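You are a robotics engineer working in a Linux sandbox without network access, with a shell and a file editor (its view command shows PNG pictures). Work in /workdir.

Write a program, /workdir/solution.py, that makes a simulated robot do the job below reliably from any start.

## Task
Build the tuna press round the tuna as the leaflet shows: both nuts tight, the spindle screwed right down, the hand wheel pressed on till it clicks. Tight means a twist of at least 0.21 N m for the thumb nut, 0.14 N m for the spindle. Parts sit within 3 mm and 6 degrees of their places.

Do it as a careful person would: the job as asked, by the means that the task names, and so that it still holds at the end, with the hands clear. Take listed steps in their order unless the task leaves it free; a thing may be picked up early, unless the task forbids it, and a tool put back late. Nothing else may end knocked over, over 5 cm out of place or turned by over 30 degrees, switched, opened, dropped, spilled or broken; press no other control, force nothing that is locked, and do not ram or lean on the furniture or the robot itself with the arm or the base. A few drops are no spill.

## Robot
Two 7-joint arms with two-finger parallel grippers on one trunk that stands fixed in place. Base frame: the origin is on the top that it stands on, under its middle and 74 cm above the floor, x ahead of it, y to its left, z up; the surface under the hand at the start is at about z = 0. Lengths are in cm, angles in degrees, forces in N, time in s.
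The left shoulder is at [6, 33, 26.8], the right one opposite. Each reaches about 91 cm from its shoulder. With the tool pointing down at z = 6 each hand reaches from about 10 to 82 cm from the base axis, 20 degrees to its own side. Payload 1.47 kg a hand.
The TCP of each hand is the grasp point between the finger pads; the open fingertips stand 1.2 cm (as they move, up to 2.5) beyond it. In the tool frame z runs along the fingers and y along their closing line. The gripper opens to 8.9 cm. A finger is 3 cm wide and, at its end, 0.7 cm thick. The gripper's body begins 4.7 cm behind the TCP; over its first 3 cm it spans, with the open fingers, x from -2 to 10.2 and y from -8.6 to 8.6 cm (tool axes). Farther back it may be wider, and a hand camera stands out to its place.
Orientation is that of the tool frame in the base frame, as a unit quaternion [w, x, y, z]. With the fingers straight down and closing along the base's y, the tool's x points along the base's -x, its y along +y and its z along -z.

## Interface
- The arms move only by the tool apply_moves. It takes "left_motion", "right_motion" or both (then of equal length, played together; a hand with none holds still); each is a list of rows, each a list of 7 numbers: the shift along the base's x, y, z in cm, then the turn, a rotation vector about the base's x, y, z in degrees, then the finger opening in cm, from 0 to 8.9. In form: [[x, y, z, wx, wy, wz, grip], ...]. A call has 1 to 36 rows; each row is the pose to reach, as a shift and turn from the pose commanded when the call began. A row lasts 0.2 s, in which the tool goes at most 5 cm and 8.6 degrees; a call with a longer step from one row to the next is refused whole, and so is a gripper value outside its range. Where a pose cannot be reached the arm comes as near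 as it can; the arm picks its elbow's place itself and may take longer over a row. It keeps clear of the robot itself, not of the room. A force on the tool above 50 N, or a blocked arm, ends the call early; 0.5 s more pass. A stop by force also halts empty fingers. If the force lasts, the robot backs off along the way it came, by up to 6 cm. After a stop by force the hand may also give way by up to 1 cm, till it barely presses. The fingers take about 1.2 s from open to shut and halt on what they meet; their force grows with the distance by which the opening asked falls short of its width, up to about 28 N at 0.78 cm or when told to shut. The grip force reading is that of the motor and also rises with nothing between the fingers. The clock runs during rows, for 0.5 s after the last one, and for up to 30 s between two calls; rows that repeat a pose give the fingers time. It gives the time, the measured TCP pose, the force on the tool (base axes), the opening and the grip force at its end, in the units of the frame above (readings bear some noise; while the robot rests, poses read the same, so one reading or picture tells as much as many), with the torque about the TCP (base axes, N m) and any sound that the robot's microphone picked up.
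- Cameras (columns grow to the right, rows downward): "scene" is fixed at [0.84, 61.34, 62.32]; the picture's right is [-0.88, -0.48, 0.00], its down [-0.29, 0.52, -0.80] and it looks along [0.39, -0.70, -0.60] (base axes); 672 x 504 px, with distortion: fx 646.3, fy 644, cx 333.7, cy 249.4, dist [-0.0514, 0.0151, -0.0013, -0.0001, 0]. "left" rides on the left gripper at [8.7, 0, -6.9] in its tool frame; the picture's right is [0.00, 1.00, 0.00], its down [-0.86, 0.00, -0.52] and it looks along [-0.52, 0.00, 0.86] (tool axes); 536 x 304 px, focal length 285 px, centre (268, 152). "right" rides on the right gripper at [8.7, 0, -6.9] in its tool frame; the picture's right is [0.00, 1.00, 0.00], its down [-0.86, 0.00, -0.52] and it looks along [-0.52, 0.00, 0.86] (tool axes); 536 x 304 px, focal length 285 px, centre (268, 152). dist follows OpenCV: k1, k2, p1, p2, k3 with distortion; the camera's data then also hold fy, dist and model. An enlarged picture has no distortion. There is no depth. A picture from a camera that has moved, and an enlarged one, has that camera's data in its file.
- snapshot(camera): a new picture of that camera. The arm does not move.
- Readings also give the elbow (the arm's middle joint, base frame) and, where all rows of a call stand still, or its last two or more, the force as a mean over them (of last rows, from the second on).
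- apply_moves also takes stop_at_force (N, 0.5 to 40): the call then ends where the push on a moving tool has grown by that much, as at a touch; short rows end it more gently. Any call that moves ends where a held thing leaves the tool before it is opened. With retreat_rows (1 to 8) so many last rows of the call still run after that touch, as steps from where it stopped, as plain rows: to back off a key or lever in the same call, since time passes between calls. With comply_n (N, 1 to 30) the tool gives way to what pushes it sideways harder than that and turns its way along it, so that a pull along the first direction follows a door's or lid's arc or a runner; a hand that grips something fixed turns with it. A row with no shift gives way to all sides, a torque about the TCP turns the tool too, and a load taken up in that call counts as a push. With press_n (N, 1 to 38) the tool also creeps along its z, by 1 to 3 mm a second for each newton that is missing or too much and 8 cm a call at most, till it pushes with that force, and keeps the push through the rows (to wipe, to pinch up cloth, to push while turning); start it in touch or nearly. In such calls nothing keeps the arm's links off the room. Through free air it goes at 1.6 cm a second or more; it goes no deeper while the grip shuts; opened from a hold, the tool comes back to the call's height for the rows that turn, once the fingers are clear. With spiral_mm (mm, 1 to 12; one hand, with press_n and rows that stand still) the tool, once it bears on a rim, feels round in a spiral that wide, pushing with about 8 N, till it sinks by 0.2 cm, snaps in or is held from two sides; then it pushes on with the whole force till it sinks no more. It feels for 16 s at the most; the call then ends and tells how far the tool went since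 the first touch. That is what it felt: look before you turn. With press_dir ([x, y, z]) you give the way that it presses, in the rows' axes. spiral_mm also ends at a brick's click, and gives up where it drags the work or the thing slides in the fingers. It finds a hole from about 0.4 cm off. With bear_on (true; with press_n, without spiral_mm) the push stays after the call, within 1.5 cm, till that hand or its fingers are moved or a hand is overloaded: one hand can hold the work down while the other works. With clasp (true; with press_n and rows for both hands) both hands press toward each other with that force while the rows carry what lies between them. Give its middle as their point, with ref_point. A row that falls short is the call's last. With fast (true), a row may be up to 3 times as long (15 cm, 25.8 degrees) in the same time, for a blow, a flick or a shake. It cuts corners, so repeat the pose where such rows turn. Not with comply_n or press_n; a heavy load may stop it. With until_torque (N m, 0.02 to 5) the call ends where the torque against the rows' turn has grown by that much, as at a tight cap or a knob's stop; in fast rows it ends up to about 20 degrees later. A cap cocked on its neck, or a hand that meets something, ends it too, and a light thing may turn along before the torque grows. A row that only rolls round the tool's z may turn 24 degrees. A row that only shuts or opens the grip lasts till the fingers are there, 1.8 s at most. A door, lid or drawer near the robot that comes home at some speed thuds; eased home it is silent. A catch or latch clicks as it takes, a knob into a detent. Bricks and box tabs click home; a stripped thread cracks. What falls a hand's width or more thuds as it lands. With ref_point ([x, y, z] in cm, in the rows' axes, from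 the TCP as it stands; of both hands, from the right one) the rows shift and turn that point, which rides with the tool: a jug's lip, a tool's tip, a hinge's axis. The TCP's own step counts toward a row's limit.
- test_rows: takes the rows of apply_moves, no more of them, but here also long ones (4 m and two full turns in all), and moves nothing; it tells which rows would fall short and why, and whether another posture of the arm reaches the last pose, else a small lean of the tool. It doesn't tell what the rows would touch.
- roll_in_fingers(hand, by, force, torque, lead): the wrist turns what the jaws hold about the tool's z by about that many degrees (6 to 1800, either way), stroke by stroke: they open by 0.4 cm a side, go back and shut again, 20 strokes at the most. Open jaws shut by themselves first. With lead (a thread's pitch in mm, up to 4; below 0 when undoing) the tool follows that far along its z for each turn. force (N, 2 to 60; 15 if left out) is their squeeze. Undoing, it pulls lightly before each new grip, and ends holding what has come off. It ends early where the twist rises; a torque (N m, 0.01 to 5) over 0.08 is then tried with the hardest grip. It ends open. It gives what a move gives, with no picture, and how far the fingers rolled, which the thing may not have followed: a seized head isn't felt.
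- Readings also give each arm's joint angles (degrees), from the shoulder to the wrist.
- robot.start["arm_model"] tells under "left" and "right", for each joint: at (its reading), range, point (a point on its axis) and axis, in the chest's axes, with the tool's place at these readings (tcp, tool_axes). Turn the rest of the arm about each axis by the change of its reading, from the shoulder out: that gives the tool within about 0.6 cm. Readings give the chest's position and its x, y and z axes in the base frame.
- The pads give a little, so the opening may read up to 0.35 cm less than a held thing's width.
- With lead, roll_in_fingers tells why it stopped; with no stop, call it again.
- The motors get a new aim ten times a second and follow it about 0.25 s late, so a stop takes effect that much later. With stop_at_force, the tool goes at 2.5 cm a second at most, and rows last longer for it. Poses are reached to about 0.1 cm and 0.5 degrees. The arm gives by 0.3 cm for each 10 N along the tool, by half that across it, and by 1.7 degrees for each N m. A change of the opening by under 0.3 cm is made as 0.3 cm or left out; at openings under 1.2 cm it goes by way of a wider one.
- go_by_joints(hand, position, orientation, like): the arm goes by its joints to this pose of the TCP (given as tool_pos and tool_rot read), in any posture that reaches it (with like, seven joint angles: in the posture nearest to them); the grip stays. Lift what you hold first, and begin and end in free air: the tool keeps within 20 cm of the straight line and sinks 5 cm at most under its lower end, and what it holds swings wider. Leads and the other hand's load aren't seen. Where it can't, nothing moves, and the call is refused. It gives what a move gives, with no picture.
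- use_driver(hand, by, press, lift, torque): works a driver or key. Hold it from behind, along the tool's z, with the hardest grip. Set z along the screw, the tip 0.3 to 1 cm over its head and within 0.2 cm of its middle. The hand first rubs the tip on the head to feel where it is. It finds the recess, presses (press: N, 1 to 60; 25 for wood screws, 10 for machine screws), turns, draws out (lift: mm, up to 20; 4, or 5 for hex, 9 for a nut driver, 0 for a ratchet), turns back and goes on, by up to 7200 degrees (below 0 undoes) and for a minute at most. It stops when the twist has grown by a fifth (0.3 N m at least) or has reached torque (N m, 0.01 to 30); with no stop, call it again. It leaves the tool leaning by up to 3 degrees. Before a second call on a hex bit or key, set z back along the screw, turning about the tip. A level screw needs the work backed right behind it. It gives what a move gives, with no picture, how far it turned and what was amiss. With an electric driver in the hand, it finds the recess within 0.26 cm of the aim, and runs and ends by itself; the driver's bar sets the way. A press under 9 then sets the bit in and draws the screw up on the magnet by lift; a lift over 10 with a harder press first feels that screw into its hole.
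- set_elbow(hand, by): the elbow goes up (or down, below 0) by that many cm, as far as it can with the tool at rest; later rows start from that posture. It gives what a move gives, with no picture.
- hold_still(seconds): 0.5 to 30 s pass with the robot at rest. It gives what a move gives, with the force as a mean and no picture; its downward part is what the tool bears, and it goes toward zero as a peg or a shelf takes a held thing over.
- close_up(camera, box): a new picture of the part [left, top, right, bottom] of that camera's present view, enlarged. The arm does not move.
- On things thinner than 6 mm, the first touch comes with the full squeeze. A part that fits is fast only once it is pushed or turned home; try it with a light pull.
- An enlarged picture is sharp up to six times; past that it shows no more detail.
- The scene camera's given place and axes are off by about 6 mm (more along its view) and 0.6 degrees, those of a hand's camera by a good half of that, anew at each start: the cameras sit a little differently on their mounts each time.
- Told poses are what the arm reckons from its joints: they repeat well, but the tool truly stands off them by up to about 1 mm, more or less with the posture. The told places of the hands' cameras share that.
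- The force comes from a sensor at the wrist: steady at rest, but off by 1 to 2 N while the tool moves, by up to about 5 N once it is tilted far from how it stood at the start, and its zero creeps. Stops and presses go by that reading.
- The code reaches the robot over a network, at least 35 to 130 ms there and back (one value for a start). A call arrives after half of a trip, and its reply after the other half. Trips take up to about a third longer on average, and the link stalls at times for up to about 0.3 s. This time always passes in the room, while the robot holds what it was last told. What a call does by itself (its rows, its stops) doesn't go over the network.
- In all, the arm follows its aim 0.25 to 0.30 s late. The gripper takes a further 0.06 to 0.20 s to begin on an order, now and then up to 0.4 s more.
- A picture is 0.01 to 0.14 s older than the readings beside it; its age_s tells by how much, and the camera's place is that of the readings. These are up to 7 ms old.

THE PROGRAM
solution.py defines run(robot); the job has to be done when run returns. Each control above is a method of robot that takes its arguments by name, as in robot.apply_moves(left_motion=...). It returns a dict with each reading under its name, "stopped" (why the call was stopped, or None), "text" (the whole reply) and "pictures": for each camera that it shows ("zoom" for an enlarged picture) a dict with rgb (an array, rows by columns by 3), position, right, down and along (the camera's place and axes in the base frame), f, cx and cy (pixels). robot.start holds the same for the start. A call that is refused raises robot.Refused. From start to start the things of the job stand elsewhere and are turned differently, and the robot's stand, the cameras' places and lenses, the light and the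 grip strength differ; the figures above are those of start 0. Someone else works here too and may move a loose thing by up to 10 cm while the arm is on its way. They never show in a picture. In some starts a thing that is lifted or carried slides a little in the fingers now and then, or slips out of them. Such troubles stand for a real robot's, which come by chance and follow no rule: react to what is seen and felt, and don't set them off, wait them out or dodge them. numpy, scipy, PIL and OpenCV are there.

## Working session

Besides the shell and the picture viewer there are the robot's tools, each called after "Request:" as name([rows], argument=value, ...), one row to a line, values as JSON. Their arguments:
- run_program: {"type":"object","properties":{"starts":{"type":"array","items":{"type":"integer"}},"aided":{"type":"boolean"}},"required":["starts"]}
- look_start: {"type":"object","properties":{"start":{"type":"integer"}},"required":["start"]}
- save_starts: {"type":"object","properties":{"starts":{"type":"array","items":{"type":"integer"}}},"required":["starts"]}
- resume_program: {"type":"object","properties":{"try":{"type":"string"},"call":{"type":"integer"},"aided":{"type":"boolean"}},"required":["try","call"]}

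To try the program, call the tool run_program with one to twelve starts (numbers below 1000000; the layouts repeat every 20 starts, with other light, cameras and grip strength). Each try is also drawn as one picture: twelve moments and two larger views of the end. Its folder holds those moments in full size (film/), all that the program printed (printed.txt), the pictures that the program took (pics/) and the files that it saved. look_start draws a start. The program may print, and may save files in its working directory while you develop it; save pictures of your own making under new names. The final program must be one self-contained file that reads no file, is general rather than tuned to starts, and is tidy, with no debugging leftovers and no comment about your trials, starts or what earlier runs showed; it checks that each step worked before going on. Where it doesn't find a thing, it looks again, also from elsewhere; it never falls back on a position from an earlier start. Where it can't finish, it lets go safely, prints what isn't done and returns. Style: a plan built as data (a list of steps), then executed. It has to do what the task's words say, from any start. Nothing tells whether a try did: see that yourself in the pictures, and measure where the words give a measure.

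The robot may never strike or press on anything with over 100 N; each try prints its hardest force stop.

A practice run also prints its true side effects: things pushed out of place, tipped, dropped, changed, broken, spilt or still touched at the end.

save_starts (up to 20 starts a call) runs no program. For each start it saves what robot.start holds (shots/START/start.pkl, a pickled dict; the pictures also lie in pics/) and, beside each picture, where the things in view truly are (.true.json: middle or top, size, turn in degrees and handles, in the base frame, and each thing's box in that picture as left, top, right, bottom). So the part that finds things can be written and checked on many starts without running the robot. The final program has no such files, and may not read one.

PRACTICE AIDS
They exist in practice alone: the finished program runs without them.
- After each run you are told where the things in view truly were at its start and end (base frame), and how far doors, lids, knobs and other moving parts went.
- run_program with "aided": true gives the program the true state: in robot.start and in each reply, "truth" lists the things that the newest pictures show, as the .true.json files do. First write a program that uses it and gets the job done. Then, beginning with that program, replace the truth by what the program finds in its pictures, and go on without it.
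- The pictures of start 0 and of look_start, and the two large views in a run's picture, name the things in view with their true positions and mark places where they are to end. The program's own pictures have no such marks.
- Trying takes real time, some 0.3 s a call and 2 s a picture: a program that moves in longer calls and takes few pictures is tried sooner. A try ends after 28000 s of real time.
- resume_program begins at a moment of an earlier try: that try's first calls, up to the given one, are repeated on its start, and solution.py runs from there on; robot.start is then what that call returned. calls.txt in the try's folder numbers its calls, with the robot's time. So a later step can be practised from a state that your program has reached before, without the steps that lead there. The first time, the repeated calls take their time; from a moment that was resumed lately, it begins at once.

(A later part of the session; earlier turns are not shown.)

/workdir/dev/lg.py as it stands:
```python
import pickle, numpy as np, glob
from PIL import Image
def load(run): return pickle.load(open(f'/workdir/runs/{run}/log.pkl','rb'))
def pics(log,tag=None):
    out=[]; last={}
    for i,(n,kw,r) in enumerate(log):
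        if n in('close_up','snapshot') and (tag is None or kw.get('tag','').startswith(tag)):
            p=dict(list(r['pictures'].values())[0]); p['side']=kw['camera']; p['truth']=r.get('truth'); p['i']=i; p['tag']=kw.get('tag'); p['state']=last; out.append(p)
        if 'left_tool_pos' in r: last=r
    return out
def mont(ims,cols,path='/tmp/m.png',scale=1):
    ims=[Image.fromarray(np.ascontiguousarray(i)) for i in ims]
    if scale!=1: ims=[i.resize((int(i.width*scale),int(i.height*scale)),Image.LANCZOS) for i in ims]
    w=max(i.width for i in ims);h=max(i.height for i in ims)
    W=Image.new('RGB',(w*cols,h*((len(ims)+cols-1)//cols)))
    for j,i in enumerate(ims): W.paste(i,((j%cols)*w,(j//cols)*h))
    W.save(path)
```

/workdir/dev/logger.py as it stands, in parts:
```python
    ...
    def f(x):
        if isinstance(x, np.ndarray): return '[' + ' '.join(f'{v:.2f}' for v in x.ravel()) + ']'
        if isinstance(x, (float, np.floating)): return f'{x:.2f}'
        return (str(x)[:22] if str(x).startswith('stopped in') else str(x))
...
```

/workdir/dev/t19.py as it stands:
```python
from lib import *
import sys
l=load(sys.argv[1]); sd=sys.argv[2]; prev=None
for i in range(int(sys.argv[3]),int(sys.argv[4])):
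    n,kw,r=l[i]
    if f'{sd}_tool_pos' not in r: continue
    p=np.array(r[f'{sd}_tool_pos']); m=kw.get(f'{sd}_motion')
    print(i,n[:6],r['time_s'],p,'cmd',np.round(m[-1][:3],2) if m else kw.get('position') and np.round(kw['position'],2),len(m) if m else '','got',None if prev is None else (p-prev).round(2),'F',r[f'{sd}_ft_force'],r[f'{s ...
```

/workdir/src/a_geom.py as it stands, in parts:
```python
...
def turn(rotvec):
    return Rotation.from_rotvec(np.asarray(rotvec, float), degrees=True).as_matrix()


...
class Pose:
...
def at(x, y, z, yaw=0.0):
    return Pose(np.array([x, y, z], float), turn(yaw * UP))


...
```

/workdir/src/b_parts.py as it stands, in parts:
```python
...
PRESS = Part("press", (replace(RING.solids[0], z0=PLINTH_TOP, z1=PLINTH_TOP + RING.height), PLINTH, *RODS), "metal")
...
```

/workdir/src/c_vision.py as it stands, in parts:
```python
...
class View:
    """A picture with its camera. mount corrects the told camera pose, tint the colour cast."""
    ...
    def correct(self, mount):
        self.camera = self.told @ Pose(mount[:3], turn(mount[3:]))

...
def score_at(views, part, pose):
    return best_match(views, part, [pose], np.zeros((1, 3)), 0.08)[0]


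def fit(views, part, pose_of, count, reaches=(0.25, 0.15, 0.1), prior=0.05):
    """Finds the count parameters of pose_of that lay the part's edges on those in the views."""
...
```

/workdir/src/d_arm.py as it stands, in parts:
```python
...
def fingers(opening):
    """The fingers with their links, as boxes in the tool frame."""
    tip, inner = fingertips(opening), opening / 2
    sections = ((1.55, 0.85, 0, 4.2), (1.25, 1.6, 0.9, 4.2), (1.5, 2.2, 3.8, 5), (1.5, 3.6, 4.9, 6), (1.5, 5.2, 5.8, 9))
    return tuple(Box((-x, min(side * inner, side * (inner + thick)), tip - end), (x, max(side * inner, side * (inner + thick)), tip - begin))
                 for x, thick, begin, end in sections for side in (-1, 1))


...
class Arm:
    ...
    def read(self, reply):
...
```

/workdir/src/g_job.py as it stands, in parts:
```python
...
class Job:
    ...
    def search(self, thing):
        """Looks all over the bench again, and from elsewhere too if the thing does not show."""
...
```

```bash
cd /workdir/dev; export OMP_NUM_THREADS=1; for s in 23 24 21; do echo == $s; awk '$1>=118 && $1<=152' ../runs/020_start$s/dbg.txt | cut -c1-160; done; python t19.py 020_start23 left 128 151 | cut -c1-170; grep calib ../runs/020_start23/dbg.txt
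```

```text
== 23
 121 look drain block 0.68 [26.39 -3.04 5.65] 0.00 -37.47
 121 SEAT drain block [0.14 -0.13 4.60]
 121 fetch tuna left tilt 0 width 5.00 yaw 112.48 to [0.08 -0.08 6.70]
 127 look tuna 0.61 [40.88 15.95 2.70] 0.00 89.98
 131 gripped 4.44 [0.70 -0.10 1.60] [0.02 -0.05 0.08]
 138   over [0.01 0.00 0.97] [0.06 0.15 0.05]
 139   lower [-0.01 0.00 0.00] [0.00 -0.10 1.00] stopped in row 19 (lef
 150 look tuna 0.39 [26.39 -2.81 8.20] 0.00 22.53
 150 SEAT tuna [0.13 0.09 6.70]
 150 fetch sleeve left tilt 0 width 6.10 yaw 24.07 to [0.08 -0.08 4.60]
== 24
 120 look drain block 0.66 [26.16 2.13 5.65] 0.00 142.58
 120 SEAT drain block [0.14 0.02 4.60]
 120 fetch tuna left tilt 0 width 5.00 yaw 112.60 to [0.08 0.01 6.70]
 127 look tuna 0.64 [39.88 19.02 2.70] 0.00 90.10
 131 gripped 4.45 [0.50 0.10 2.50] [0.03 -0.01 0.07]
 138   over [-0.00 -0.02 1.08] [0.00 0.00 0.19]
 139   lower [0.01 -0.02 -0.04] [-0.20 0.30 0.90] stopped in row 21 (lef
 150 look tuna 0.46 [26.07 2.03 8.20] 0.00 22.78
 150 SEAT tuna [0.08 -0.09 6.70]
 150 fetch sleeve left tilt 0 width 6.10 yaw 112.60 to [0.08 0.01 4.60]
== 21
 119 look drain block 0.71 [31.00 -8.10 5.65] 0.00 52.53
 119 SEAT drain block [0.01 -0.07 4.60]
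 119 fetch tuna left tilt 0 width 5.00 yaw 112.52 to [0.01 -0.04 6.70]
 125 look tuna 0.61 [47.24 9.19 2.70] 0.00 90.02
 129 gripped 4.41 [0.00 -0.70 2.40] [-0.00 -0.01 0.02]
 136   over [0.09 -0.04 1.04] [0.04 -0.11 0.15]
 137   lower [0.04 -0.06 -0.03] [-0.80 -0.20 1.10] stopped in row 20 (lef
 148 look tuna 0.45 [31.14 -8.18 8.20] 0.00 22.68
 148 SEAT tuna [0.15 -0.15 6.70]
 148 fetch sleeve left tilt 0 width 6.10 yaw 24.07 to [0.01 -0.04 4.60]
128 apply_ 189.8 [40.87 15.91  7.42] cmd [-0.13 -0.4  -2.  ] 1 got None F [0.1, 0.1, 0.1] 7.36 
129 apply_ 192.2 [40.91 15.89  4.1 ] cmd [ 0.   0.  -3.4] 9 got [ 0.04 -0.02 -3.32] F [0.5, -0.1, -0.4] 7.36 
130 apply_ 193.6 [40.9  15.9   4.14] cmd [0. 0. 0.] 1 got [-0.01  0.01  0.04] F [0.2, 0.1, 1.5] 4.44 
131 hold_s 194.6 [40.9  15.9   4.14] cmd None  got [0. 0. 0.] F [0.7, -0.1, 1.6] 4.44 
132 apply_ 195.8 [40.86 15.91  6.06] cmd [0. 0. 2.] 3 got [-0.04  0.01  1.92] F [0.0, 0.3, -0.6] 4.44 
133 apply_ 197.2 [40.84 15.92 15.5 ] cmd [0.   0.   9.38] 4 got [-0.02  0.01  9.44] F [0.2, -0.1, -0.7] 4.44 
134 go_by_ 199.5 [26.39 -3.01 15.42] cmd [26.3  -3.02 15.44]  got [-14.45 -18.93  -0.08] F [-0.1, 0.2, -0.9] 4.44 
135 apply_ 201.3 [26.31 -3.03 12.21] cmd [ 0.   0.  -3.3] 2 got [-0.08 -0.02 -3.21] F [0.1, 1.0, -0.5] 4.44 
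136 hold_s 202.3 [26.3 -3.1 12.2] cmd None  got [-0.01 -0.07 -0.01] F [0.1, 0.1, -0.7] 4.44 
137 apply_ 203.8 [26.29 -3.06 11.18] cmd [ 0.  0. -1.] 4 got [-0.01  0.04 -1.02] F [0.4, 0.6, -0.8] 4.44 
138 apply_ 205.4 [26.31 -3.02 10.61] cmd [ 0.01  0.03 -0.5 ] 5 got [ 0.02  0.04 -0.57] F [0.3, 0.2, -0.6] 4.44 
139 apply_ 209.9 [26.29 -3.02  9.64] cmd [ 0.    0.   -1.12] 19 got [-0.02  0.   -0.97] F [0.1, 0.0, 0.3] 4.44 stopped in row 19 (left hand): the force on the tool change
140 apply_ 211.1 [26.29 -3.02  9.63] cmd [0. 0. 0.] 1 got [ 0.    0.   -0.01] F [0.0, -0.2, -0.1] 6.0 
141 apply_ 212.3 [26.29 -3.02  9.63] cmd [0. 0. 0.] 1 got [0. 0. 0.] F [-0.1, -0.5, -0.1] 6.6 
142 apply_ 213.4 [26.28 -2.99 14.49] cmd [0.   0.   4.81] 2 got [-0.01  0.03  4.86] F [0.2, -0.2, 0.1] 6.6 
143 go_by_ 215.9 [26.29 -3.   14.43] cmd [26.34 -2.98 14.45]  got [ 0.01 -0.01 -0.06] F [0.2, 0.3, 0.1] 6.6 
144 apply_ 216.7 [26.4  -3.02 13.04] cmd [ 0.    0.   -1.49] 1 got [ 0.11 -0.02 -1.39] F [-0.1, 0.1, 0.1] 6.6 
145 apply_ 220.7 [26.36 -3.01  9.6 ] cmd [ 0.   0.  -3.4] 17 got [-0.04  0.01 -3.44] F [0.1, -0.1, -0.2] 6.6 
146 apply_ 221.9 [26.36 -3.01  9.61] cmd [0. 0. 0.] 1 got [0.   0.   0.01] F [-0.1, -0.2, 0.4] 4.76 
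147 apply_ 223.1 [26.36 -3.01  9.61] cmd [0. 0. 0.] 1 got [0. 0. 0.] F [0.0, -0.3, -0.1] 5.97 
148 apply_ 224.9 [26.33 -3.02 14.8 ] cmd [0.   0.   5.18] 6 got [-0.03 -0.01  5.19] F [0.5, 0.5, -0.4] 5.97 
149 hold_s 226.0 [26.32 -3.01 14.75] cmd None  got [-0.01  0.01 -0.05] F [0.1, 0.2, -0.3] 5.97 
  27 calib left [-0.25 -0.15 -0.02 0.66 0.14 0.27 0.25 -0.19 0.47] [26.25 -2.90 0.00] -0.02 0.58
  62 calib right [-0.28 -0.12 0.27 0.31 -0.09 -0.08 -0.10 -0.11 -0.19] [25.98 -3.02 0.00] 0.25 0.67
```

```bash
cd /workdir/dev; export OMP_NUM_THREADS=1; cat > t31.py <<'E'
from lib import *
import sys,re,glob,os
for d in sorted(glob.glob('/workdir/runs/019*')+glob.glob('/workdir/runs/020*')+glob.glob('/workdir/runs/018*')):
    txt=open(d+'/dbg.txt').read(); o=''
    for m in re.finditer(r'(\d+) calib (\w+) \[(.*?)\] \[(.*?)\] (\S+) (\S+)',txt):
        p=np.array(m[4].split(),float)[:2]; o+=f" {m[2][0]} {(10*(p-p.round())).round(1)} yaw {m[5]} sc {m[6]} mount {np.array(m[3].split(),float)[3:6]}"
    print(d[-11:],o)
E
python t31.py
```

```text
/018_start0  l [0.7 0.5] yaw 0.13 sc 0.68 mount [-0.19 -0.17 -0.73] r [-1.   0.2] yaw 0.16 sc 0.69 mount [-0.28 -0.03 -0.06]
018_start14  l [-0.1  0.5] yaw -0.07 sc 0.69 mount [ 0.4   0.02 -0.34] r [-0.7  0.1] yaw 0.11 sc 0.69 mount [-0.14 -0.17 -0.07]
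/018_start2  l [0.3 0. ] yaw 0.02 sc 0.70 mount [-0.09  0.14 -0.38] r [0.7 0.7] yaw 0.02 sc 0.69 mount [0.03 0.03 0.11]
/018_start3  l [0.3 0.7] yaw 0.13 sc 0.68 mount [ 0.13 -0.01 -0.19] r [-0.6  0.2] yaw 0.09 sc 0.66 mount [ 0.21  0.03 -0.35]
/018_start4  l [-0.1 -0.2] yaw 0.14 sc 0.70 mount [-0.3   0.16 -0.02] r [ 0.1 -0.6] yaw -0.04 sc 0.69 mount [-0.01 -0.19  0.07]
/018_start6  l [0.7 0.2] yaw 0.06 sc 0.69 mount [0.17 0.22 0.13] r [-0.1 -0.4] yaw 0.03 sc 0.69 mount [-0.07 -0.24  0.22]
/018_start7  l [ 0.2 -0.4] yaw 0.06 sc 0.69 mount [ 0.36 -0.23 -0.73] r [-0.3  0.7] yaw 0.17 sc 0.66 mount [-0.33  0.18 -0.61]
/018_start9  l [0.1 0.2] yaw 0.02 sc 0.71 mount [ 0.1  -0.01 -0.21] r [-0.1 -0.2] yaw 0.12 sc 0.69 mount [-0.34 -0.14 -0.17]
019_start10  l [-1.   0.1] yaw -0.00 sc 0.71 mount [ 0.2  -0.25  0.44] r [0.8 0.6] yaw 0.03 sc 0.68 mount [-0.12  0.06  0.28]
019_start11  l [-0.2 -0.3] yaw 0.15 sc 0.69 mount [0.11 0.33 0.29] r [ 0.3 -0.3] yaw 0.10 sc 0.70 mount [0.36 0.08 0.12]
019_start12  l [0.4 0. ] yaw 0.08 sc 0.70 mount [-0.06  0.04 -0.33] r [-0.4  0.2] yaw 0.13 sc 0.66 mount [ 0.23 -0.12  0.21]
019_start13  l [-0.2 -0.7] yaw -0.11 sc 0.69 mount [-0.11  0.08  0.67] r [-0.5  1. ] yaw 0.25 sc 0.68 mount [ 0.19 -0.36  0.3 ]
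019_start15  l [ 0.4 -0.8] yaw -0.05 sc 0.70 mount [ 0.15 -0.16 -0.01] r [-0.8  0.1] yaw 0.10 sc 0.60 mount [-0.02  0.07  0.8 ]
019_start16  l [0. 0.] yaw -0.01 sc 0.69 mount [ 0.37  0.2  -0.47] r [-0.3 -1.5] yaw -0.04 sc 0.68 mount [ 0.3  -0.02 -0.43]
019_start17  l [0.4 0.3] yaw 0.09 sc 0.69 mount [-0.13  0.2  -0.89] r [-0.3  0.3] yaw 0.19 sc 0.67 mount [ 0.32 -0.24 -0.35]
019_start18  l [0.2 0.3] yaw -0.06 sc 0.68 mount [-0.01 -0.08  0.13] r [-0.9 -1.4] yaw -0.02 sc 0.67 mount [-0.15  0.19  0.51]
019_start19  l [-0.2  0.2] yaw 0.11 sc 0.70 mount [ 0.32 -0.39 -0.36] r [0. 0.] yaw 0.20 sc 0.69 mount [ 0.06 -0.06 -0.64]
019_start34  l [-0.4  0.5] yaw 0.01 sc 0.67 mount [-0.1   0.12 -0.47] r [-0.5 -0.3] yaw 0.07 sc 0.69 mount [ 0.   -0.18 -0.04]
020_start21  l [-0.1 -0.3] yaw 0.02 sc 0.69 mount [-0.24  0.03  0.09] r [ 0.3 -0.9] yaw -0.04 sc 0.69 mount [-0.15 -0.33  0.68]
020_start22  l [ 0.3 -0.4] yaw -0.02 sc 0.63 mount [0.05 0.23 0.27] r [-0.2 -0.2] yaw 0.11 sc 0.69 mount [-0.13 -0.08  0.11]
020_start23  l [2.5 1. ] yaw -0.02 sc 0.58 mount [0.66 0.14 0.27] r [-0.2 -0.2] yaw 0.25 sc 0.67 mount [ 0.31 -0.09 -0.08]
020_start24  l [-0.1  1.2] yaw 0.10 sc 0.62 mount [-0.12 -0.06 -1.03] r [0.2 1.2] yaw 0.08 sc 0.66 mount [-0.23  0.44  0.53]
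020_start25  l [-0.3  0.1] yaw 0.02 sc 0.71 mount [-0.04  0.1  -0.1 ] r [0.6 0.2] yaw 0.05 sc 0.68 mount [-0.01  0.17  0.56]
020_start26  l [ 0.3 -0.2] yaw -0.09 sc 0.69 mount [ 0.06 -0.17 -0.09] r [ 0.6 -0.2] yaw -0.01 sc 0.68 mount [ 0.01  0.12 -0.17]
020_start27  l [-0.4  0.1] yaw 0.12 sc 0.69 mount [0.24 0.27 0.21] r [-0.1  0.3] yaw -0.05 sc 0.68 mount [-0.04  0.19 -0.75]
020_start28  l [ 0.4 -0.6] yaw 0.08 sc 0.69 mount [-0.37  0.12  0.01] r [-1.   0.7] yaw 0.24 sc 0.66 mount [-0.16  0.02  0.19]
020_start29  l [0.2 0.4] yaw 0.02 sc 0.69 mount [-0.22 -0.    0.36] r [-0.1  0. ] yaw -0.05 sc 0.69 mount [ 0.06 -0.1   0.05]
020_start32  l [ 0.4 -0.2] yaw 0.01 sc 0.71 mount [-0.27  0.07  0.37] r [0.5 1.1] yaw 0.22 sc 0.68 mount [-0.    0.45 -0.2 ]
020_start35  l [ 0.4 -0.3] yaw -0.11 sc 0.69 mount [ 0.08  0.12 -0.37] r [-0.5 -0.4] yaw 0.02 sc 0.66 mount [ 0.09  0.3  -0.18]
020_start39  l [-1.  0.] yaw 0.13 sc 0.68 mount [ 0.02  0.18 -0.6 ] r [ 1.  -0.7] yaw 0.02 sc 0.69 mount [-0.48 -0.19 -0.28]
```

```bash
cd /workdir/dev; export OMP_NUM_THREADS=1; cat > t32.py <<'E'
from lib import *
import sys,re,time
def calib_views(run,sd):
    l=load(run); txt=open(f'/workdir/runs/{run}/dbg.txt').read()
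    m=re.search(r'(\d+) calib '+sd+r' \[(.*?)\] \[(.*?)\] (\S+) (\S+)',txt); x=np.array(m[2].split(),float); p=np.array(m[3].split(),float)
    press=at(p[0]-x[0],p[1]-x[1],0,float(m[4])-x[2])
    P=[q for q in pics(l) if q['side']==sd and q['i']<=int(m[1])][-6:]; V=[]
    for q in P:
        v=View(q,np.zeros(6),np.ones(3)); w,a,b,c=q['state'][sd+'_tool_rot']
        v.screens=[(fingers(8.88),Pose(np.array(q['state'][sd+'_tool_pos']),Rotation.from_quat([a,b,c,w]).as_matrix()))]; V.append(v)
    return press,V,p.round()
if __name__=='__main__':
  for a in sys.argv[1:]:
    run,sd=a.split(':'); press,views,C=calib_views(run,sd)
    def pose_of(x):
        for view in views: view.correct(x[3:])
        return press @ at(x[0], x[1], 0, x[2])
    for reaches in ((0.8, 0.6, 0.4, 0.25, 0.15, 0.1),(0.8,0.8,0.6,0.6,0.4,0.4,0.25,0.25,0.15,0.1),(1.2,1.0,0.8, 0.6, 0.4,0.3, 0.25,0.2, 0.15, 0.1),(0.8, 0.6, 0.4, 0.25, 0.15, 0.1)*2):
        t=time.time(); x=fit(views,PRESS,pose_of,9,reaches=reaches,prior=0.5); p=pose_of(x)
        print(a,len(reaches),(10*(p.pos-C)[:2]).round(1),x[2:],round(score_at(views,PRESS,p),3),[round(score_at([v],PRESS,p),2) for v in views],round(time.time()-t,1))
E
python t32.py 020_start23:left 020_start24:left 020_start22:left 019_start15:right 020_start25:left
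```

```text
020_start23:left 6 [2.5 0.9] [-0.02  0.66  0.13  0.27  0.25 -0.19  0.47] 0.583 [np.float64(0.51), np.float64(0.68), np.float64(0.7), np.float64(0.55), np.float64(0.43), np.float64(0.29)] 1.0
020_start23:left 10 [-0.  1.] [-0.12  0.81 -0.04  0.17  0.18 -0.16  0.61] 0.686 [np.float64(0.51), np.float64(0.68), np.float64(0.68), np.float64(0.7), np.float64(0.67), np.float64(0.5)] 1.2
020_start23:left 10 [-0.  1.] [-0.12  0.81 -0.04  0.17  0.18 -0.15  0.61] 0.686 [np.float64(0.51), np.float64(0.68), np.float64(0.68), np.float64(0.7), np.float64(0.67), np.float64(0.5)] 1.1
020_start23:left 12 [-0.  1.] [-0.12  0.81 -0.04  0.17  0.18 -0.15  0.61] 0.686 [np.float64(0.51), np.float64(0.68), np.float64(0.68), np.float64(0.7), np.float64(0.67), np.float64(0.5)] 1.5
020_start24:left 6 [-0.1  1.3] [ 0.1  -0.12 -0.06 -1.02  0.08 -0.34 -0.52] 0.619 [np.float64(0.56), np.float64(0.73), np.float64(0.67), np.float64(0.52), np.float64(0.54), np.float64(0.37)] 1.0
020_start24:left 10 [-0.1 -0. ] [ 0.12 -0.23 -0.17 -1.06  0.01 -0.29 -0.53] 0.703 [np.float64(0.56), np.float64(0.73), np.float64(0.67), np.float64(0.68), np.float64(0.69), np.float64(0.53)] 1.2
020_start24:left 10 [-0.1 -0. ] [ 0.12 -0.23 -0.17 -1.06  0.01 -0.28 -0.53] 0.703 [np.float64(0.56), np.float64(0.73), np.float64(0.67), np.float64(0.68), np.float64(0.69), np.float64(0.53)] 1.2
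020_start24:left 12 [-0.1 -0. ] [ 0.12 -0.23 -0.17 -1.06  0.01 -0.29 -0.53] 0.703 [np.float64(0.56), np.float64(0.73), np.float64(0.67), np.float64(0.68), np.float64(0.69), np.float64(0.53)] 1.5
020_start22:left 6 [ 0.3 -0.4] [-0.02  0.05  0.23  0.27 -0.44 -0.02 -0.02] 0.632 [np.float64(0.49), np.float64(0.66), np.float64(0.62), np.float64(0.6), np.float64(0.61), np.float64(0.42)] 1.0
020_start22:left 10 [ 0.3 -0.3] [-0.02  0.07  0.26  0.29 -0.38 -0.06 -0.05] 0.632 [np.float64(0.49), np.float64(0.66), np.float64(0.62), np.float64(0.6), np.float64(0.61), np.float64(0.41)] 1.2
020_start22:left 10 [ 0.3 -0.3] [-0.02  0.07  0.26  0.29 -0.38 -0.05 -0.05] 0.632 [np.float64(0.49), np.float64(0.66), np.float64(0.62), np.float64(0.6), np.float64(0.61), np.float64(0.41)] 1.2
020_start22:left 12 [ 0.3 -0.3] [-0.02  0.07  0.26  0.29 -0.38 -0.06 -0.05] 0.631 [np.float64(0.49), np.float64(0.66), np.float64(0.62), np.float64(0.6), np.float64(0.61), np.float64(0.41)] 1.5
019_start15:right 6 [-0.8  0.1] [ 0.15 -0.02  0.07  0.8   0.15  0.01  0.14] 0.604 [np.float64(0.59), np.float64(0.61), np.float64(0.58), np.float64(0.6), np.float64(0.61), np.float64(0.63)] 0.8
019_start15:right 10 [-0.8  0.1] [ 0.15 -0.02  0.07  0.8   0.14  0.01  0.14] 0.604 [np.float64(0.59), np.float64(0.61), np.float64(0.58), np.float64(0.6), np.float64(0.61), np.float64(0.63)] 1.1
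019_start15:right 10 [-0.8  0.1] [ 0.15 -0.02  0.07  0.8   0.14  0.01  0.14] 0.604 [np.float64(0.59), np.float64(0.61), np.float64(0.58), np.float64(0.6), np.float64(0.61), np.float64(0.63)] 1.1
019_start15:right 12 [-0.8  0.1] [ 0.15 -0.02  0.07  0.8   0.14  0.01  0.14] 0.604 [np.float64(0.59), np.float64(0.61), np.float64(0.58), np.float64(0.6), np.float64(0.61), np.float64(0.63)] 1.3
020_start25:left 6 [-0.3  0.1] [ 0.02 -0.04  0.1  -0.1   0.14 -0.1   0.03] 0.706 [np.float64(0.55), np.float64(0.72), np.float64(0.69), np.float64(0.7), np.float64(0.68), np.float64(0.49)] 0.8
020_start25:left 10 [-0.3  0.1] [ 0.02 -0.04  0.1  -0.1   0.14 -0.1   0.02] 0.706 [np.float64(0.55), np.float64(0.72), np.float64(0.69), np.float64(0.7), np.float64(0.68), np.float64(0.49)] 1.2
020_start25:left 10 [-0.3  0.1] [ 0.02 -0.04  0.1  -0.1   0.14 -0.1   0.03] 0.706 [np.float64(0.55), np.float64(0.72), np.float64(0.69), np.float64(0.7), np.float64(0.68), np.float64(0.49)] 1.2
020_start25:left 12 [-0.3  0.1] [ 0.02 -0.04  0.1  -0.1   0.14 -0.1   0.03] 0.706 [np.float64(0.55), np.float64(0.72), np.float64(0.69), np.float64(0.7), np.float64(0.68), np.float64(0.49)] 1.3
```

```bash
cd /workdir/dev; export OMP_NUM_THREADS=1; cat > t33.py <<'E'
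from t32 import *
import glob,os
rng=np.random.default_rng(int(sys.argv[1])); sd=('left','right')[int(sys.argv[1])]
S={'old':(0.8, 0.6, 0.4, 0.25, 0.15, 0.1),'g14':np.geomspace(1.4,0.1,14),'g20':np.geomspace(1.8,0.1,20),'2x8':np.tile(np.geomspace(1.4,0.1,8),2)}
bad={k:0 for k in S}; n=0
for d in sorted(glob.glob('/workdir/runs/019*')+glob.glob('/workdir/runs/020*')):
    run=os.path.basename(d); press,views,C=calib_views(run,sd)
    def pose_of(x):
        for view in views: view.correct(x[3:])
        return press @ at(x[0], x[1], 0, x[2])
    x=fit(views,PRESS,pose_of,9,reaches=S['2x8'],prior=0.5); best=pose_of(x); sc0=score_at(views,PRESS,best); cams=[v.camera for v in views]
    for rep in range(2):
        e=rng.normal(size=6)*[.45,.45,.6,.5,.5,.5]
        for v,c in zip(views,cams): v.told=c@Pose(e[:3],turn(e[3:]))
        press=best@at(*rng.normal(size=2)*.5,0,rng.uniform(-1.5,1.5)); n+=1; o=''
        for k,r in S.items():
            x=fit(views,PRESS,pose_of,9,reaches=r,prior=0.5); p=pose_of(x); sc=score_at(views,PRESS,p)
            if np.linalg.norm(p.pos-best.pos)>.04 or sc<sc0-.02: bad[k]+=1; o+=f' {k}:{sc:.2f}/{np.linalg.norm(p.pos-best.pos):.2f}'
        if 'g' in o or '2x' in o: print(run,round(sc0,2),e,o,flush=True)
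print(n,bad)
E
(python t33.py 0 > /tmp/a0 & python t33.py 1 > /tmp/a1; wait); cat /tmp/a0 /tmp/a1
```

```text
020_start27 0.69 [ 0.14 -0.57  0.5   0.6   0.32  0.28]  old:0.33/1.26 g14:0.57/0.28
44 {'old': 26, 'g14': 1, 'g20': 0, '2x8': 0}
44 {'old': 19, 'g14': 0, 'g20': 0, '2x8': 0}
```

```bash
cd /workdir/dev; export OMP_NUM_THREADS=1; python t21.py $(cd ../runs; ls -d 018* 019* 020* | grep -v "020_start27\|020_start23") 2>&1 | python -c "
import sys,re
import numpy as np
n=0
for l in sys.stdin:
    if l.startswith('=='): run=l.strip(); continue
    m=re.search(r'true-nominal \[(.*?)\] tilt (\S+) \| fit .* \[(.*?)\]',l)
    if not m: print(run,l.strip()); continue
    n+=1
    t=np.array(m[1].split(),float); f=np.array(m[3].split(),float)
    if np.abs(t).max()>.2 or abs(f[2])>.15 or (float(m[2])>2): print(run,l.strip())
print(n)
"; for s in 28 26 29 24; do echo == $s; grep -n "TROUBLE\|refused" ../runs/020_start$s/dbg.txt | cut -c1-260; done
```

```text
== 018_start0 340 spindle r 42 seen-true [0.19 0.21] true-nominal [-0.12  0.02 -0.18] tilt 0 | fit 0.19 0.00 [0.00 0.00 0.18]
== 018_start0 346 spindle r 42 seen-true [0.19 0.21] true-nominal [-0.21  0.02 -0.14] tilt 0 | fit 0.45 0.00 [0.00 0.00 -1.50]
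== 018_start0 364 spindle r 0 seen-true [-0.32  0.35] true-nominal [ 0.29 -0.   -0.38] tilt 1 | fit 0.40 0.35 [0.00 0.00 0.10]
== 018_start2 292 bridge r 0 seen-true [-0.06  0.  ] true-nominal [-0.05 -0.08  0.41] tilt 0 | fit 0.43 0.29 [0.00 0.00 -0.42]
== 018_start3 142 n block r 0 seen-true [0.06 0.05] true-nominal [-0.06 -0.03  0.27] tilt 1 | fit 0.62 0.27 [0.00 0.00 -0.30]
== 018_start3 298 bridge r 0 seen-true [0.05 0.  ] true-nominal [-0.07  0.04  0.37] tilt 0 | fit 0.44 0.37 [0.00 0.00 -0.30]
== 018_start3 368 umb nut l 0 seen-true [0.02 0.04] true-nominal [0.09 0.01 0.42] tilt 1 | fit 0.55 0.00 [0.00 0.00 -0.46]
== 018_start4 261 bridge r 0 seen-true [ 0.01 -0.  ] true-nominal [0.08 0.09 0.33] tilt 0 | fit 0.38 0.27 [0.00 0.00 -0.38]
== 018_start6 87 ip dish r 0 seen-true [-0.01 -0.  ] true-nominal [0.02 0.01 0.37] tilt 0 | fit 0.62 0.40 [0.00 0.00 -0.42]
== 018_start7 87 ip dish r 0 seen-true [ 0.14 -0.  ] true-nominal [-0.23  0.01  0.01] tilt 0 | fit 0.49 0.48 [0.00 0.00 0.14]
== 018_start9 164 sleeve l 0 seen-true [0.   0.02] true-nominal [-0.19  0.03  0.59] tilt 1 | fit 0.52 0.17 [0.00 0.00 -0.54]
== 018_start9 174 sleeve l 0 seen-true [0.   0.02] true-nominal [-0.15 -0.01  0.66] tilt 1 | fit 0.59 0.55 [0.00 0.00 -0.14]
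== 019_start13 391 spindle r 0 seen-true [ 0.21 -0.16] true-nominal [-0.32 -0.01  0.2 ] tilt 0 | fit 0.36 0.32 [0.00 0.00 -0.02]
== 019_start13 399 spindle r 0 seen-true [ 0.21 -0.16] true-nominal [-0.28 -0.05  0.21] tilt 0 | fit 0.39 0.35 [0.00 0.00 -0.02]
== 019_start16 191 plunger r 0 seen-true [-0.06  0.  ] true-nominal [0.05 0.05 0.62] tilt 1 | fit 0.59 0.29 [0.00 0.00 -0.66]
== 019_start17 165 sleeve l 0 seen-true [0.01 0.02] true-nominal [-0.09  0.04  0.79] tilt 1 | fit 0.59 0.10 [0.00 0.00 -0.86]
== 019_start17 369 spindle r 42 seen-true [0.05 0.13] true-nominal [-0.06 -0.09 -0.12] tilt 0 | fit 0.34 0.13 [0.00 0.00 0.18]
== 019_start18 279 sleeve l 0 seen-true [-0.03  0.02] true-nominal [-0.16  0.    0.35] tilt 1 | fit 0.44 0.25 [0.00 0.00 -0.42]
== 020_start22 197 sleeve l 0 seen-true [-0.02  0.15] true-nominal [-0.07 -0.04  0.54] tilt 0 | fit 0.56 0.19 [0.00 0.00 -0.54]
== 020_start22 374 spindle r -35 seen-true [-0.01  0.05] true-nominal [ 0.1   0.   -0.02] tilt 0 | fit 0.78 0.72 [0.00 0.00 0.22]
== 020_start24 87 ip dish r 0 seen-true [ 0.12 -0.  ] true-nominal [-0.15 -0.01  0.47] tilt 0 | fit 0.55 0.35 [0.00 0.00 -0.46]
== 020_start24 192 plunger r 0 seen-true [ 0.12 -0.  ] true-nominal [-0.08 -0.06  0.19] tilt 0 | fit 0.63 0.57 [0.00 0.00 -0.18]
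== 020_start24 290 umb nut l 0 seen-true [-0.09  0.05] true-nominal [-0.01  0.04 -0.02] tilt 4 | fit 0.53 0.55 [0.00 0.00 -0.02]
== 020_start24 364 spindle l 50 seen-true [-0.08 -0.09] true-nominal [0.02 0.04 0.39] tilt 0 | fit 0.48 0.03 [0.00 0.00 -0.34]
== 020_start24 370 spindle l 50 seen-true [-0.08 -0.09] true-nominal [0.03 0.03 0.47] tilt 0 | fit 0.46 0.42 [0.00 0.00 -0.02]
== 020_start32 164 sleeve l 0 seen-true [-0.04  0.02] true-nominal [-0.04 -0.    0.69] tilt 1 | fit 0.57 0.14 [0.00 0.00 -0.62]
== 020_start32 368 spindle l 42 seen-true [0.01 0.03] true-nominal [-0.06 -0.03  0.21] tilt 1 | fit 0.35 0.30 [0.00 0.00 0.02]
== 020_start32 378 spindle l 42 seen-true [0.01 0.03] true-nominal [-0.08  0.    0.23] tilt 1 | fit 0.32 0.30 [0.00 0.00 -0.02]
== 020_start39 372 umb nut r 0 seen-true [0.06 0.03] true-nominal [0.12 0.02 0.06] tilt 0 | fit 0.65 0.44 [0.00 0.00 -0.18]
303
== 28
109: 320 TROUBLE the thumb nut does not come tight
== 26
35: 130 TROUBLE the tuna slipped out of the fingers
55: 214 refused it found no way there; nothing moved [56.00 -9.00 5.00 132.00 1.00 57.00 105.00] [78.00 17.00 0.00 101.00 0.00 63.00 85.00]
56: 215 refused it found no way there; nothing moved [59.00 4.00 10.00 116.00 0.00 60.00 95.00] [78.00 17.00 0.00 101.00 0.00 63.00 85.00]
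57: 216 refused it found no way there; nothing moved [72.00 10.00 2.00 108.00 1.00 61.00 90.00] [78.00 17.00 0.00 101.00 0.00 63.00 85.00]
58: 216 TROUBLE the left arm cannot go there: it found no way there; nothing moved
60: 217 refused it found no way there; nothing moved [72.00 10.00 2.00 108.00 1.00 61.00 90.00] [78.00 20.00 0.00 105.00 0.00 55.00 160.00]
61: 218 refused it found no way there; nothing moved [75.00 15.00 0.00 107.00 1.00 58.00 125.00] [78.00 20.00 0.00 105.00 0.00 55.00 160.00]
62: 219 refused it found no way there; nothing moved [78.00 17.00 -1.00 106.00 1.00 57.00 142.00] [78.00 20.00 0.00 105.00 0.00 55.00 160.00]
63: 219 TROUBLE the left arm cannot go there: it found no way there; nothing moved
65: 220 refused it found no way there; nothing moved [78.00 17.00 -1.00 106.00 1.00 57.00 142.00] [78.00 20.00 0.00 105.00 0.00 55.00 -5.00]
66: 220 refused it found no way there; nothing moved [78.00 17.00 -1.00 106.00 1.00 57.00 142.00] [77.00 18.00 0.00 105.00 0.00 56.00 69.00]
67: 220 refused it found no way there; nothing moved [78.00 17.00 -1.00 106.00 1.00 57.00 142.00] [77.00 18.00 0.00 106.00 0.00 57.00 106.00]
68: 220 TROUBLE the left arm cannot go there: it found no way there; nothing moved
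70: 221 refused it found no way there; nothing moved [78.00 17.00 -1.00 106.00 1.00 57.00 142.00] [72.00 24.00 0.00 98.00 12.00 64.00 -121.00]
71: 222 refused it found no way there; nothing moved [71.00 21.00 4.00 102.00 5.00 60.00 12.00] [72.00 24.00 0.00 98.00 12.00 64.00 -121.00]
72: 222 refused it found no way there; nothing moved [71.00 21.00 4.00 102.00 5.00 60.00 12.00] [73.00 22.00 0.00 100.00 9.00 62.00 -55.00]
73: 222 TROUBLE the left arm cannot go there: it found no way there; nothing moved
== 29
130: 402 refused it found no way there; nothing moved [28.00 7.00 6.00 132.00 84.00 36.00 -122.00] [56.00 24.00 0.00 107.00 57.00 25.00 99.00]
== 24
```

```bash
cd /workdir/dev; export OMP_NUM_THREADS=1; sed -n 1,100p ../runs/020_start26/dbg.txt | grep -v "refused" | cut -c1-200 | sed -n '3,16p;50,70p'; python t19.py 020_start26 left 210 232 | cut -c1-170; echo; awk '$1>=295 && $1<=350' ../runs/020_start28/dbg.txt | cut -c1-200
```

```text
  62 calib right [0.03 0.00 0.09 0.01 0.12 -0.17 0.16 0.01 -0.19] [26.06 -3.02 0.00] -0.01 0.68
  71 spot bridge 0.71 [42.53 -28.52 3.30] 0.00 0.00
  71 spot drip dish 0.68 [29.03 17.73 2.20] 0.00 0.00
  71 spot drain block 0.73 [37.78 30.73 2.25] 0.00 0.00
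  71 spot tuna 0.52 [44.03 18.98 2.70] 0.00 0.00
  71 spot sleeve 0.64 [48.03 31.23 3.86] 15.00 0.00
  71 spot plunger 0.58 [17.53 -20.77 2.90] 0.00 0.00
  71 spot hand wheel 0.69 [41.03 2.48 2.05] 0.00 0.00
  71 spot thumb nut 0.69 [23.53 -28.02 1.95] 0.00 0.00
  71 spot thumb nut 0.69 [24.53 -37.77 1.95] 0.00 0.00
  71 spot spacer 0.72 [35.03 -28.02 5.85] 0.00 0.00
  71 spot spacer 0.58 [35.03 -34.02 5.85] 0.00 0.00
  71 spot spindle 0.70 [36.78 -23.02 2.67] 90.00 0.00
  71 fetch drip dish right tilt 0 width 1.60 yaw 112.41 to [0.03 0.00 4.20]
 207   lower [0.03 0.00 1.82] [0.10 0.00 0.20] 
 208   lower [0.02 -0.01 -0.07] [-0.20 -0.10 0.90] 
 212 look sleeve 0.61 [26.12 -3.07 7.77] 0.00 22.17
 212 SEAT sleeve [0.09 -0.04 4.60]
 212 fetch plunger left tilt 0 width 1.80 yaw 7.41 to [0.05 -0.03 9.70]
 216 TROUBLE the left arm cannot go there: it found no way there; nothing moved
 216 fetch plunger left tilt 0 width 1.80 yaw 82.41 to [0.05 -0.03 9.70]
 219 TROUBLE the left arm cannot go there: it found no way there; nothing moved
 219 fetch plunger left tilt 0 width 1.80 yaw -82.59 to [0.05 -0.03 9.70]
 220 TROUBLE the left arm cannot go there: it found no way there; nothing moved
 220 fetch plunger left tilt 12 width 1.80 yaw 172.41 to [0.05 -0.03 9.70]
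 222 TROUBLE the left arm cannot go there: it found no way there; nothing moved
 222 fetch plunger left tilt -12 width 1.80 yaw 67.41 to [0.05 -0.03 9.70]
 227 look plunger 0.67 [17.43 -20.90 2.90] 0.00 89.91
 231 gripped 1.80 [-1.00 0.40 0.70] [-0.02 0.00 -0.03]
 238 in hand plunger 0.64 0.64 [0.00 0.00 0.02]
 240   over [-0.01 0.00 2.20] [0.03 -0.06 0.13]
 241   lower [-0.01 0.02 0.14] [-0.20 0.00 -0.10] 
 242   lower [-0.01 0.00 -0.05] [-0.30 0.30 0.70] stopped in row 5 (left
 246 look plunger 0.50 [26.06 -3.04 11.40] 0.00 67.54
 246 SEAT plunger [0.02 -0.02 9.70]
210 apply_ 334.4 [26.12 -3.03 15.75] cmd [0.   0.   5.82] 6 got None F [-0.1, -0.3, 0.6] 7.08 
211 hold_s 335.5 [26.1  -3.03 15.71] cmd None  got [-0.02  0.   -0.04] F [0.0, -0.1, 0.4] 7.08 
213 apply_ 337.3 [26.1  -3.03 15.71] cmd [0. 0. 0.] 1 got [0. 0. 0.] F [0.0, -0.2, 0.4] 4.15 
214 apply_ 338.3 [26.11 -2.99 19.87] cmd [0.   0.   4.09] 2 got [0.01 0.04 4.16] F [-0.2, 0.0, 0.5] 4.15 
215 go_by_ 339.6 [ 22.99 -12.26  20.53] cmd [ 22.98 -12.25  20.58]  got [-3.12 -9.27  0.66] F [-0.2, -0.2, 0.2] 4.15 
216 go_by_ 340.8 [ 20.55 -16.73  20.32] cmd [ 20.54 -16.66  20.37]  got [-2.44 -4.47 -0.21] F [-0.3, -0.2, 0.8] 4.15 
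217 apply_ 341.9 [ 20.57 -16.68  20.32] cmd [0. 0. 0.] 1 got [0.02 0.05 0.  ] F [-0.2, -0.1, 0.7] 4.15 
218 go_by_ 343.5 [ 19.13 -18.86  17.69] cmd [ 19.16 -18.81  17.66]  got [-1.44 -2.18 -2.63] F [-0.2, -0.1, 0.4] 4.15 
219 go_by_ 344.7 [ 18.37 -19.8   16.31] cmd [ 18.35 -19.83  16.28]  got [-0.76 -0.94 -1.38] F [0.3, -0.4, 1.1] 4.15 
220 apply_ 346.3 [ 18.34 -19.8   16.28] cmd [0. 0. 0.] 1 got [-0.03  0.   -0.03] F [-0.2, -0.1, 0.7] 4.15 
221 apply_ 348.0 [ 18.34 -19.8   16.28] cmd [0. 0. 0.] 1 got [0. 0. 0.] F [-0.2, -0.1, 0.7] 4.15 
222 go_by_ 351.6 [ 18.75 -20.3   15.57] cmd [ 18.71 -20.31  15.63]  got [ 0.41 -0.5  -0.71] F [-0.6, -0.2, 0.4] 4.15 
223 apply_ 353.3 [ 18.74 -20.3   15.58] cmd [0. 0. 0.] 1 got [-0.01  0.    0.01] F [-0.6, -0.2, 0.5] 4.15 
224 go_by_ 356.6 [ 18.03 -19.45  15.05] cmd [ 18.06 -19.49  15.1 ]  got [-0.71  0.85 -0.53] F [-1.1, 0.3, 0.7] 4.15 
225 apply_ 357.6 [ 18.08 -19.49  10.29] cmd [ 0.    0.   -4.77] 2 got [ 0.05 -0.04 -4.76] F [-0.8, 0.5, 0.7] 4.15 
226 hold_s 358.6 [ 18.06 -19.46  10.3 ] cmd None  got [-0.02  0.03  0.01] F [-0.8, 0.3, 0.9] 4.15 
228 apply_ 359.6 [ 17.8  -20.02   8.29] cmd [-0.27 -0.52 -2.  ] 1 got [-0.26 -0.56 -2.01] F [-0.7, 0.3, 0.7] 4.15 
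229 apply_ 361.6 [ 17.56 -20.53   5.64] cmd [-0.22 -0.52 -2.66] 7 got [-0.24 -0.51 -2.65] F [-0.9, 0.5, 0.6] 4.15 
230 apply_ 363.0 [ 17.56 -20.53   5.64] cmd [0. 0. 0.] 1 got [0. 0. 0.] F [-0.8, 0.6, 0.6] 1.8 
231 hold_s 364.0 [ 17.56 -20.53   5.64] cmd None  got [0. 0. 0.] F [-1.0, 0.4, 0.7] 1.8 

 297 look thumb nut 0.60 [30.84 0.03 15.45] 0.00 112.58
 297 SEAT thumb nut [-0.02 7.96 14.70]
 297 fetch thumb nut right tilt 0 width 3.00 yaw -52.42 to [-0.12 -7.87 15.45]
 302 look thumb nut 0.76 [35.31 -37.95 1.95] 0.00 90.08
 306 gripped 2.95 [-0.10 0.10 0.20] [0.01 -0.02 0.00]
 312 in hand thumb nut 0.59 0.58 [0.00 0.00 0.02]
 314   over [-0.02 -0.04 1.37] [-0.26 -0.02 -0.27]
 315   lower [0.02 -0.01 0.01] [0.20 0.30 1.30] stopped in row 13 (rig
 318   roll 0.33 None ['fingers rolled: 720.0', 'strokes: 6']
 319   roll 0.77 None ['fingers rolled: 720.0', 'strokes: 6']
 320   roll 1.11 None ['fingers rolled: 720.0', 'strokes: 6']
 320 TROUBLE the thumb nut does not come tight
 329 on press thumb nut 0.65 [0.00 -0.00 -0.75]
 333   roll 0.03 the twist at the wrist rose to the torque asked for ['fingers rolled: 1.0', 'strokes: 2']
 337 look thumb nut 0.66 [30.90 -15.98 15.45] 0.00 90.24
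 337 SEAT thumb nut [-0.03 -8.04 14.70]
 337 fetch spindle right tilt 0 width 3.00 yaw 112.58 to [-0.16 0.13 14.75]
 342 look spindle 0.54 [39.98 -24.86 3.60] 0.00 90.08
 346 gripped 3.00 [-0.40 0.50 0.20] [0.00 -0.03 0.04]
```

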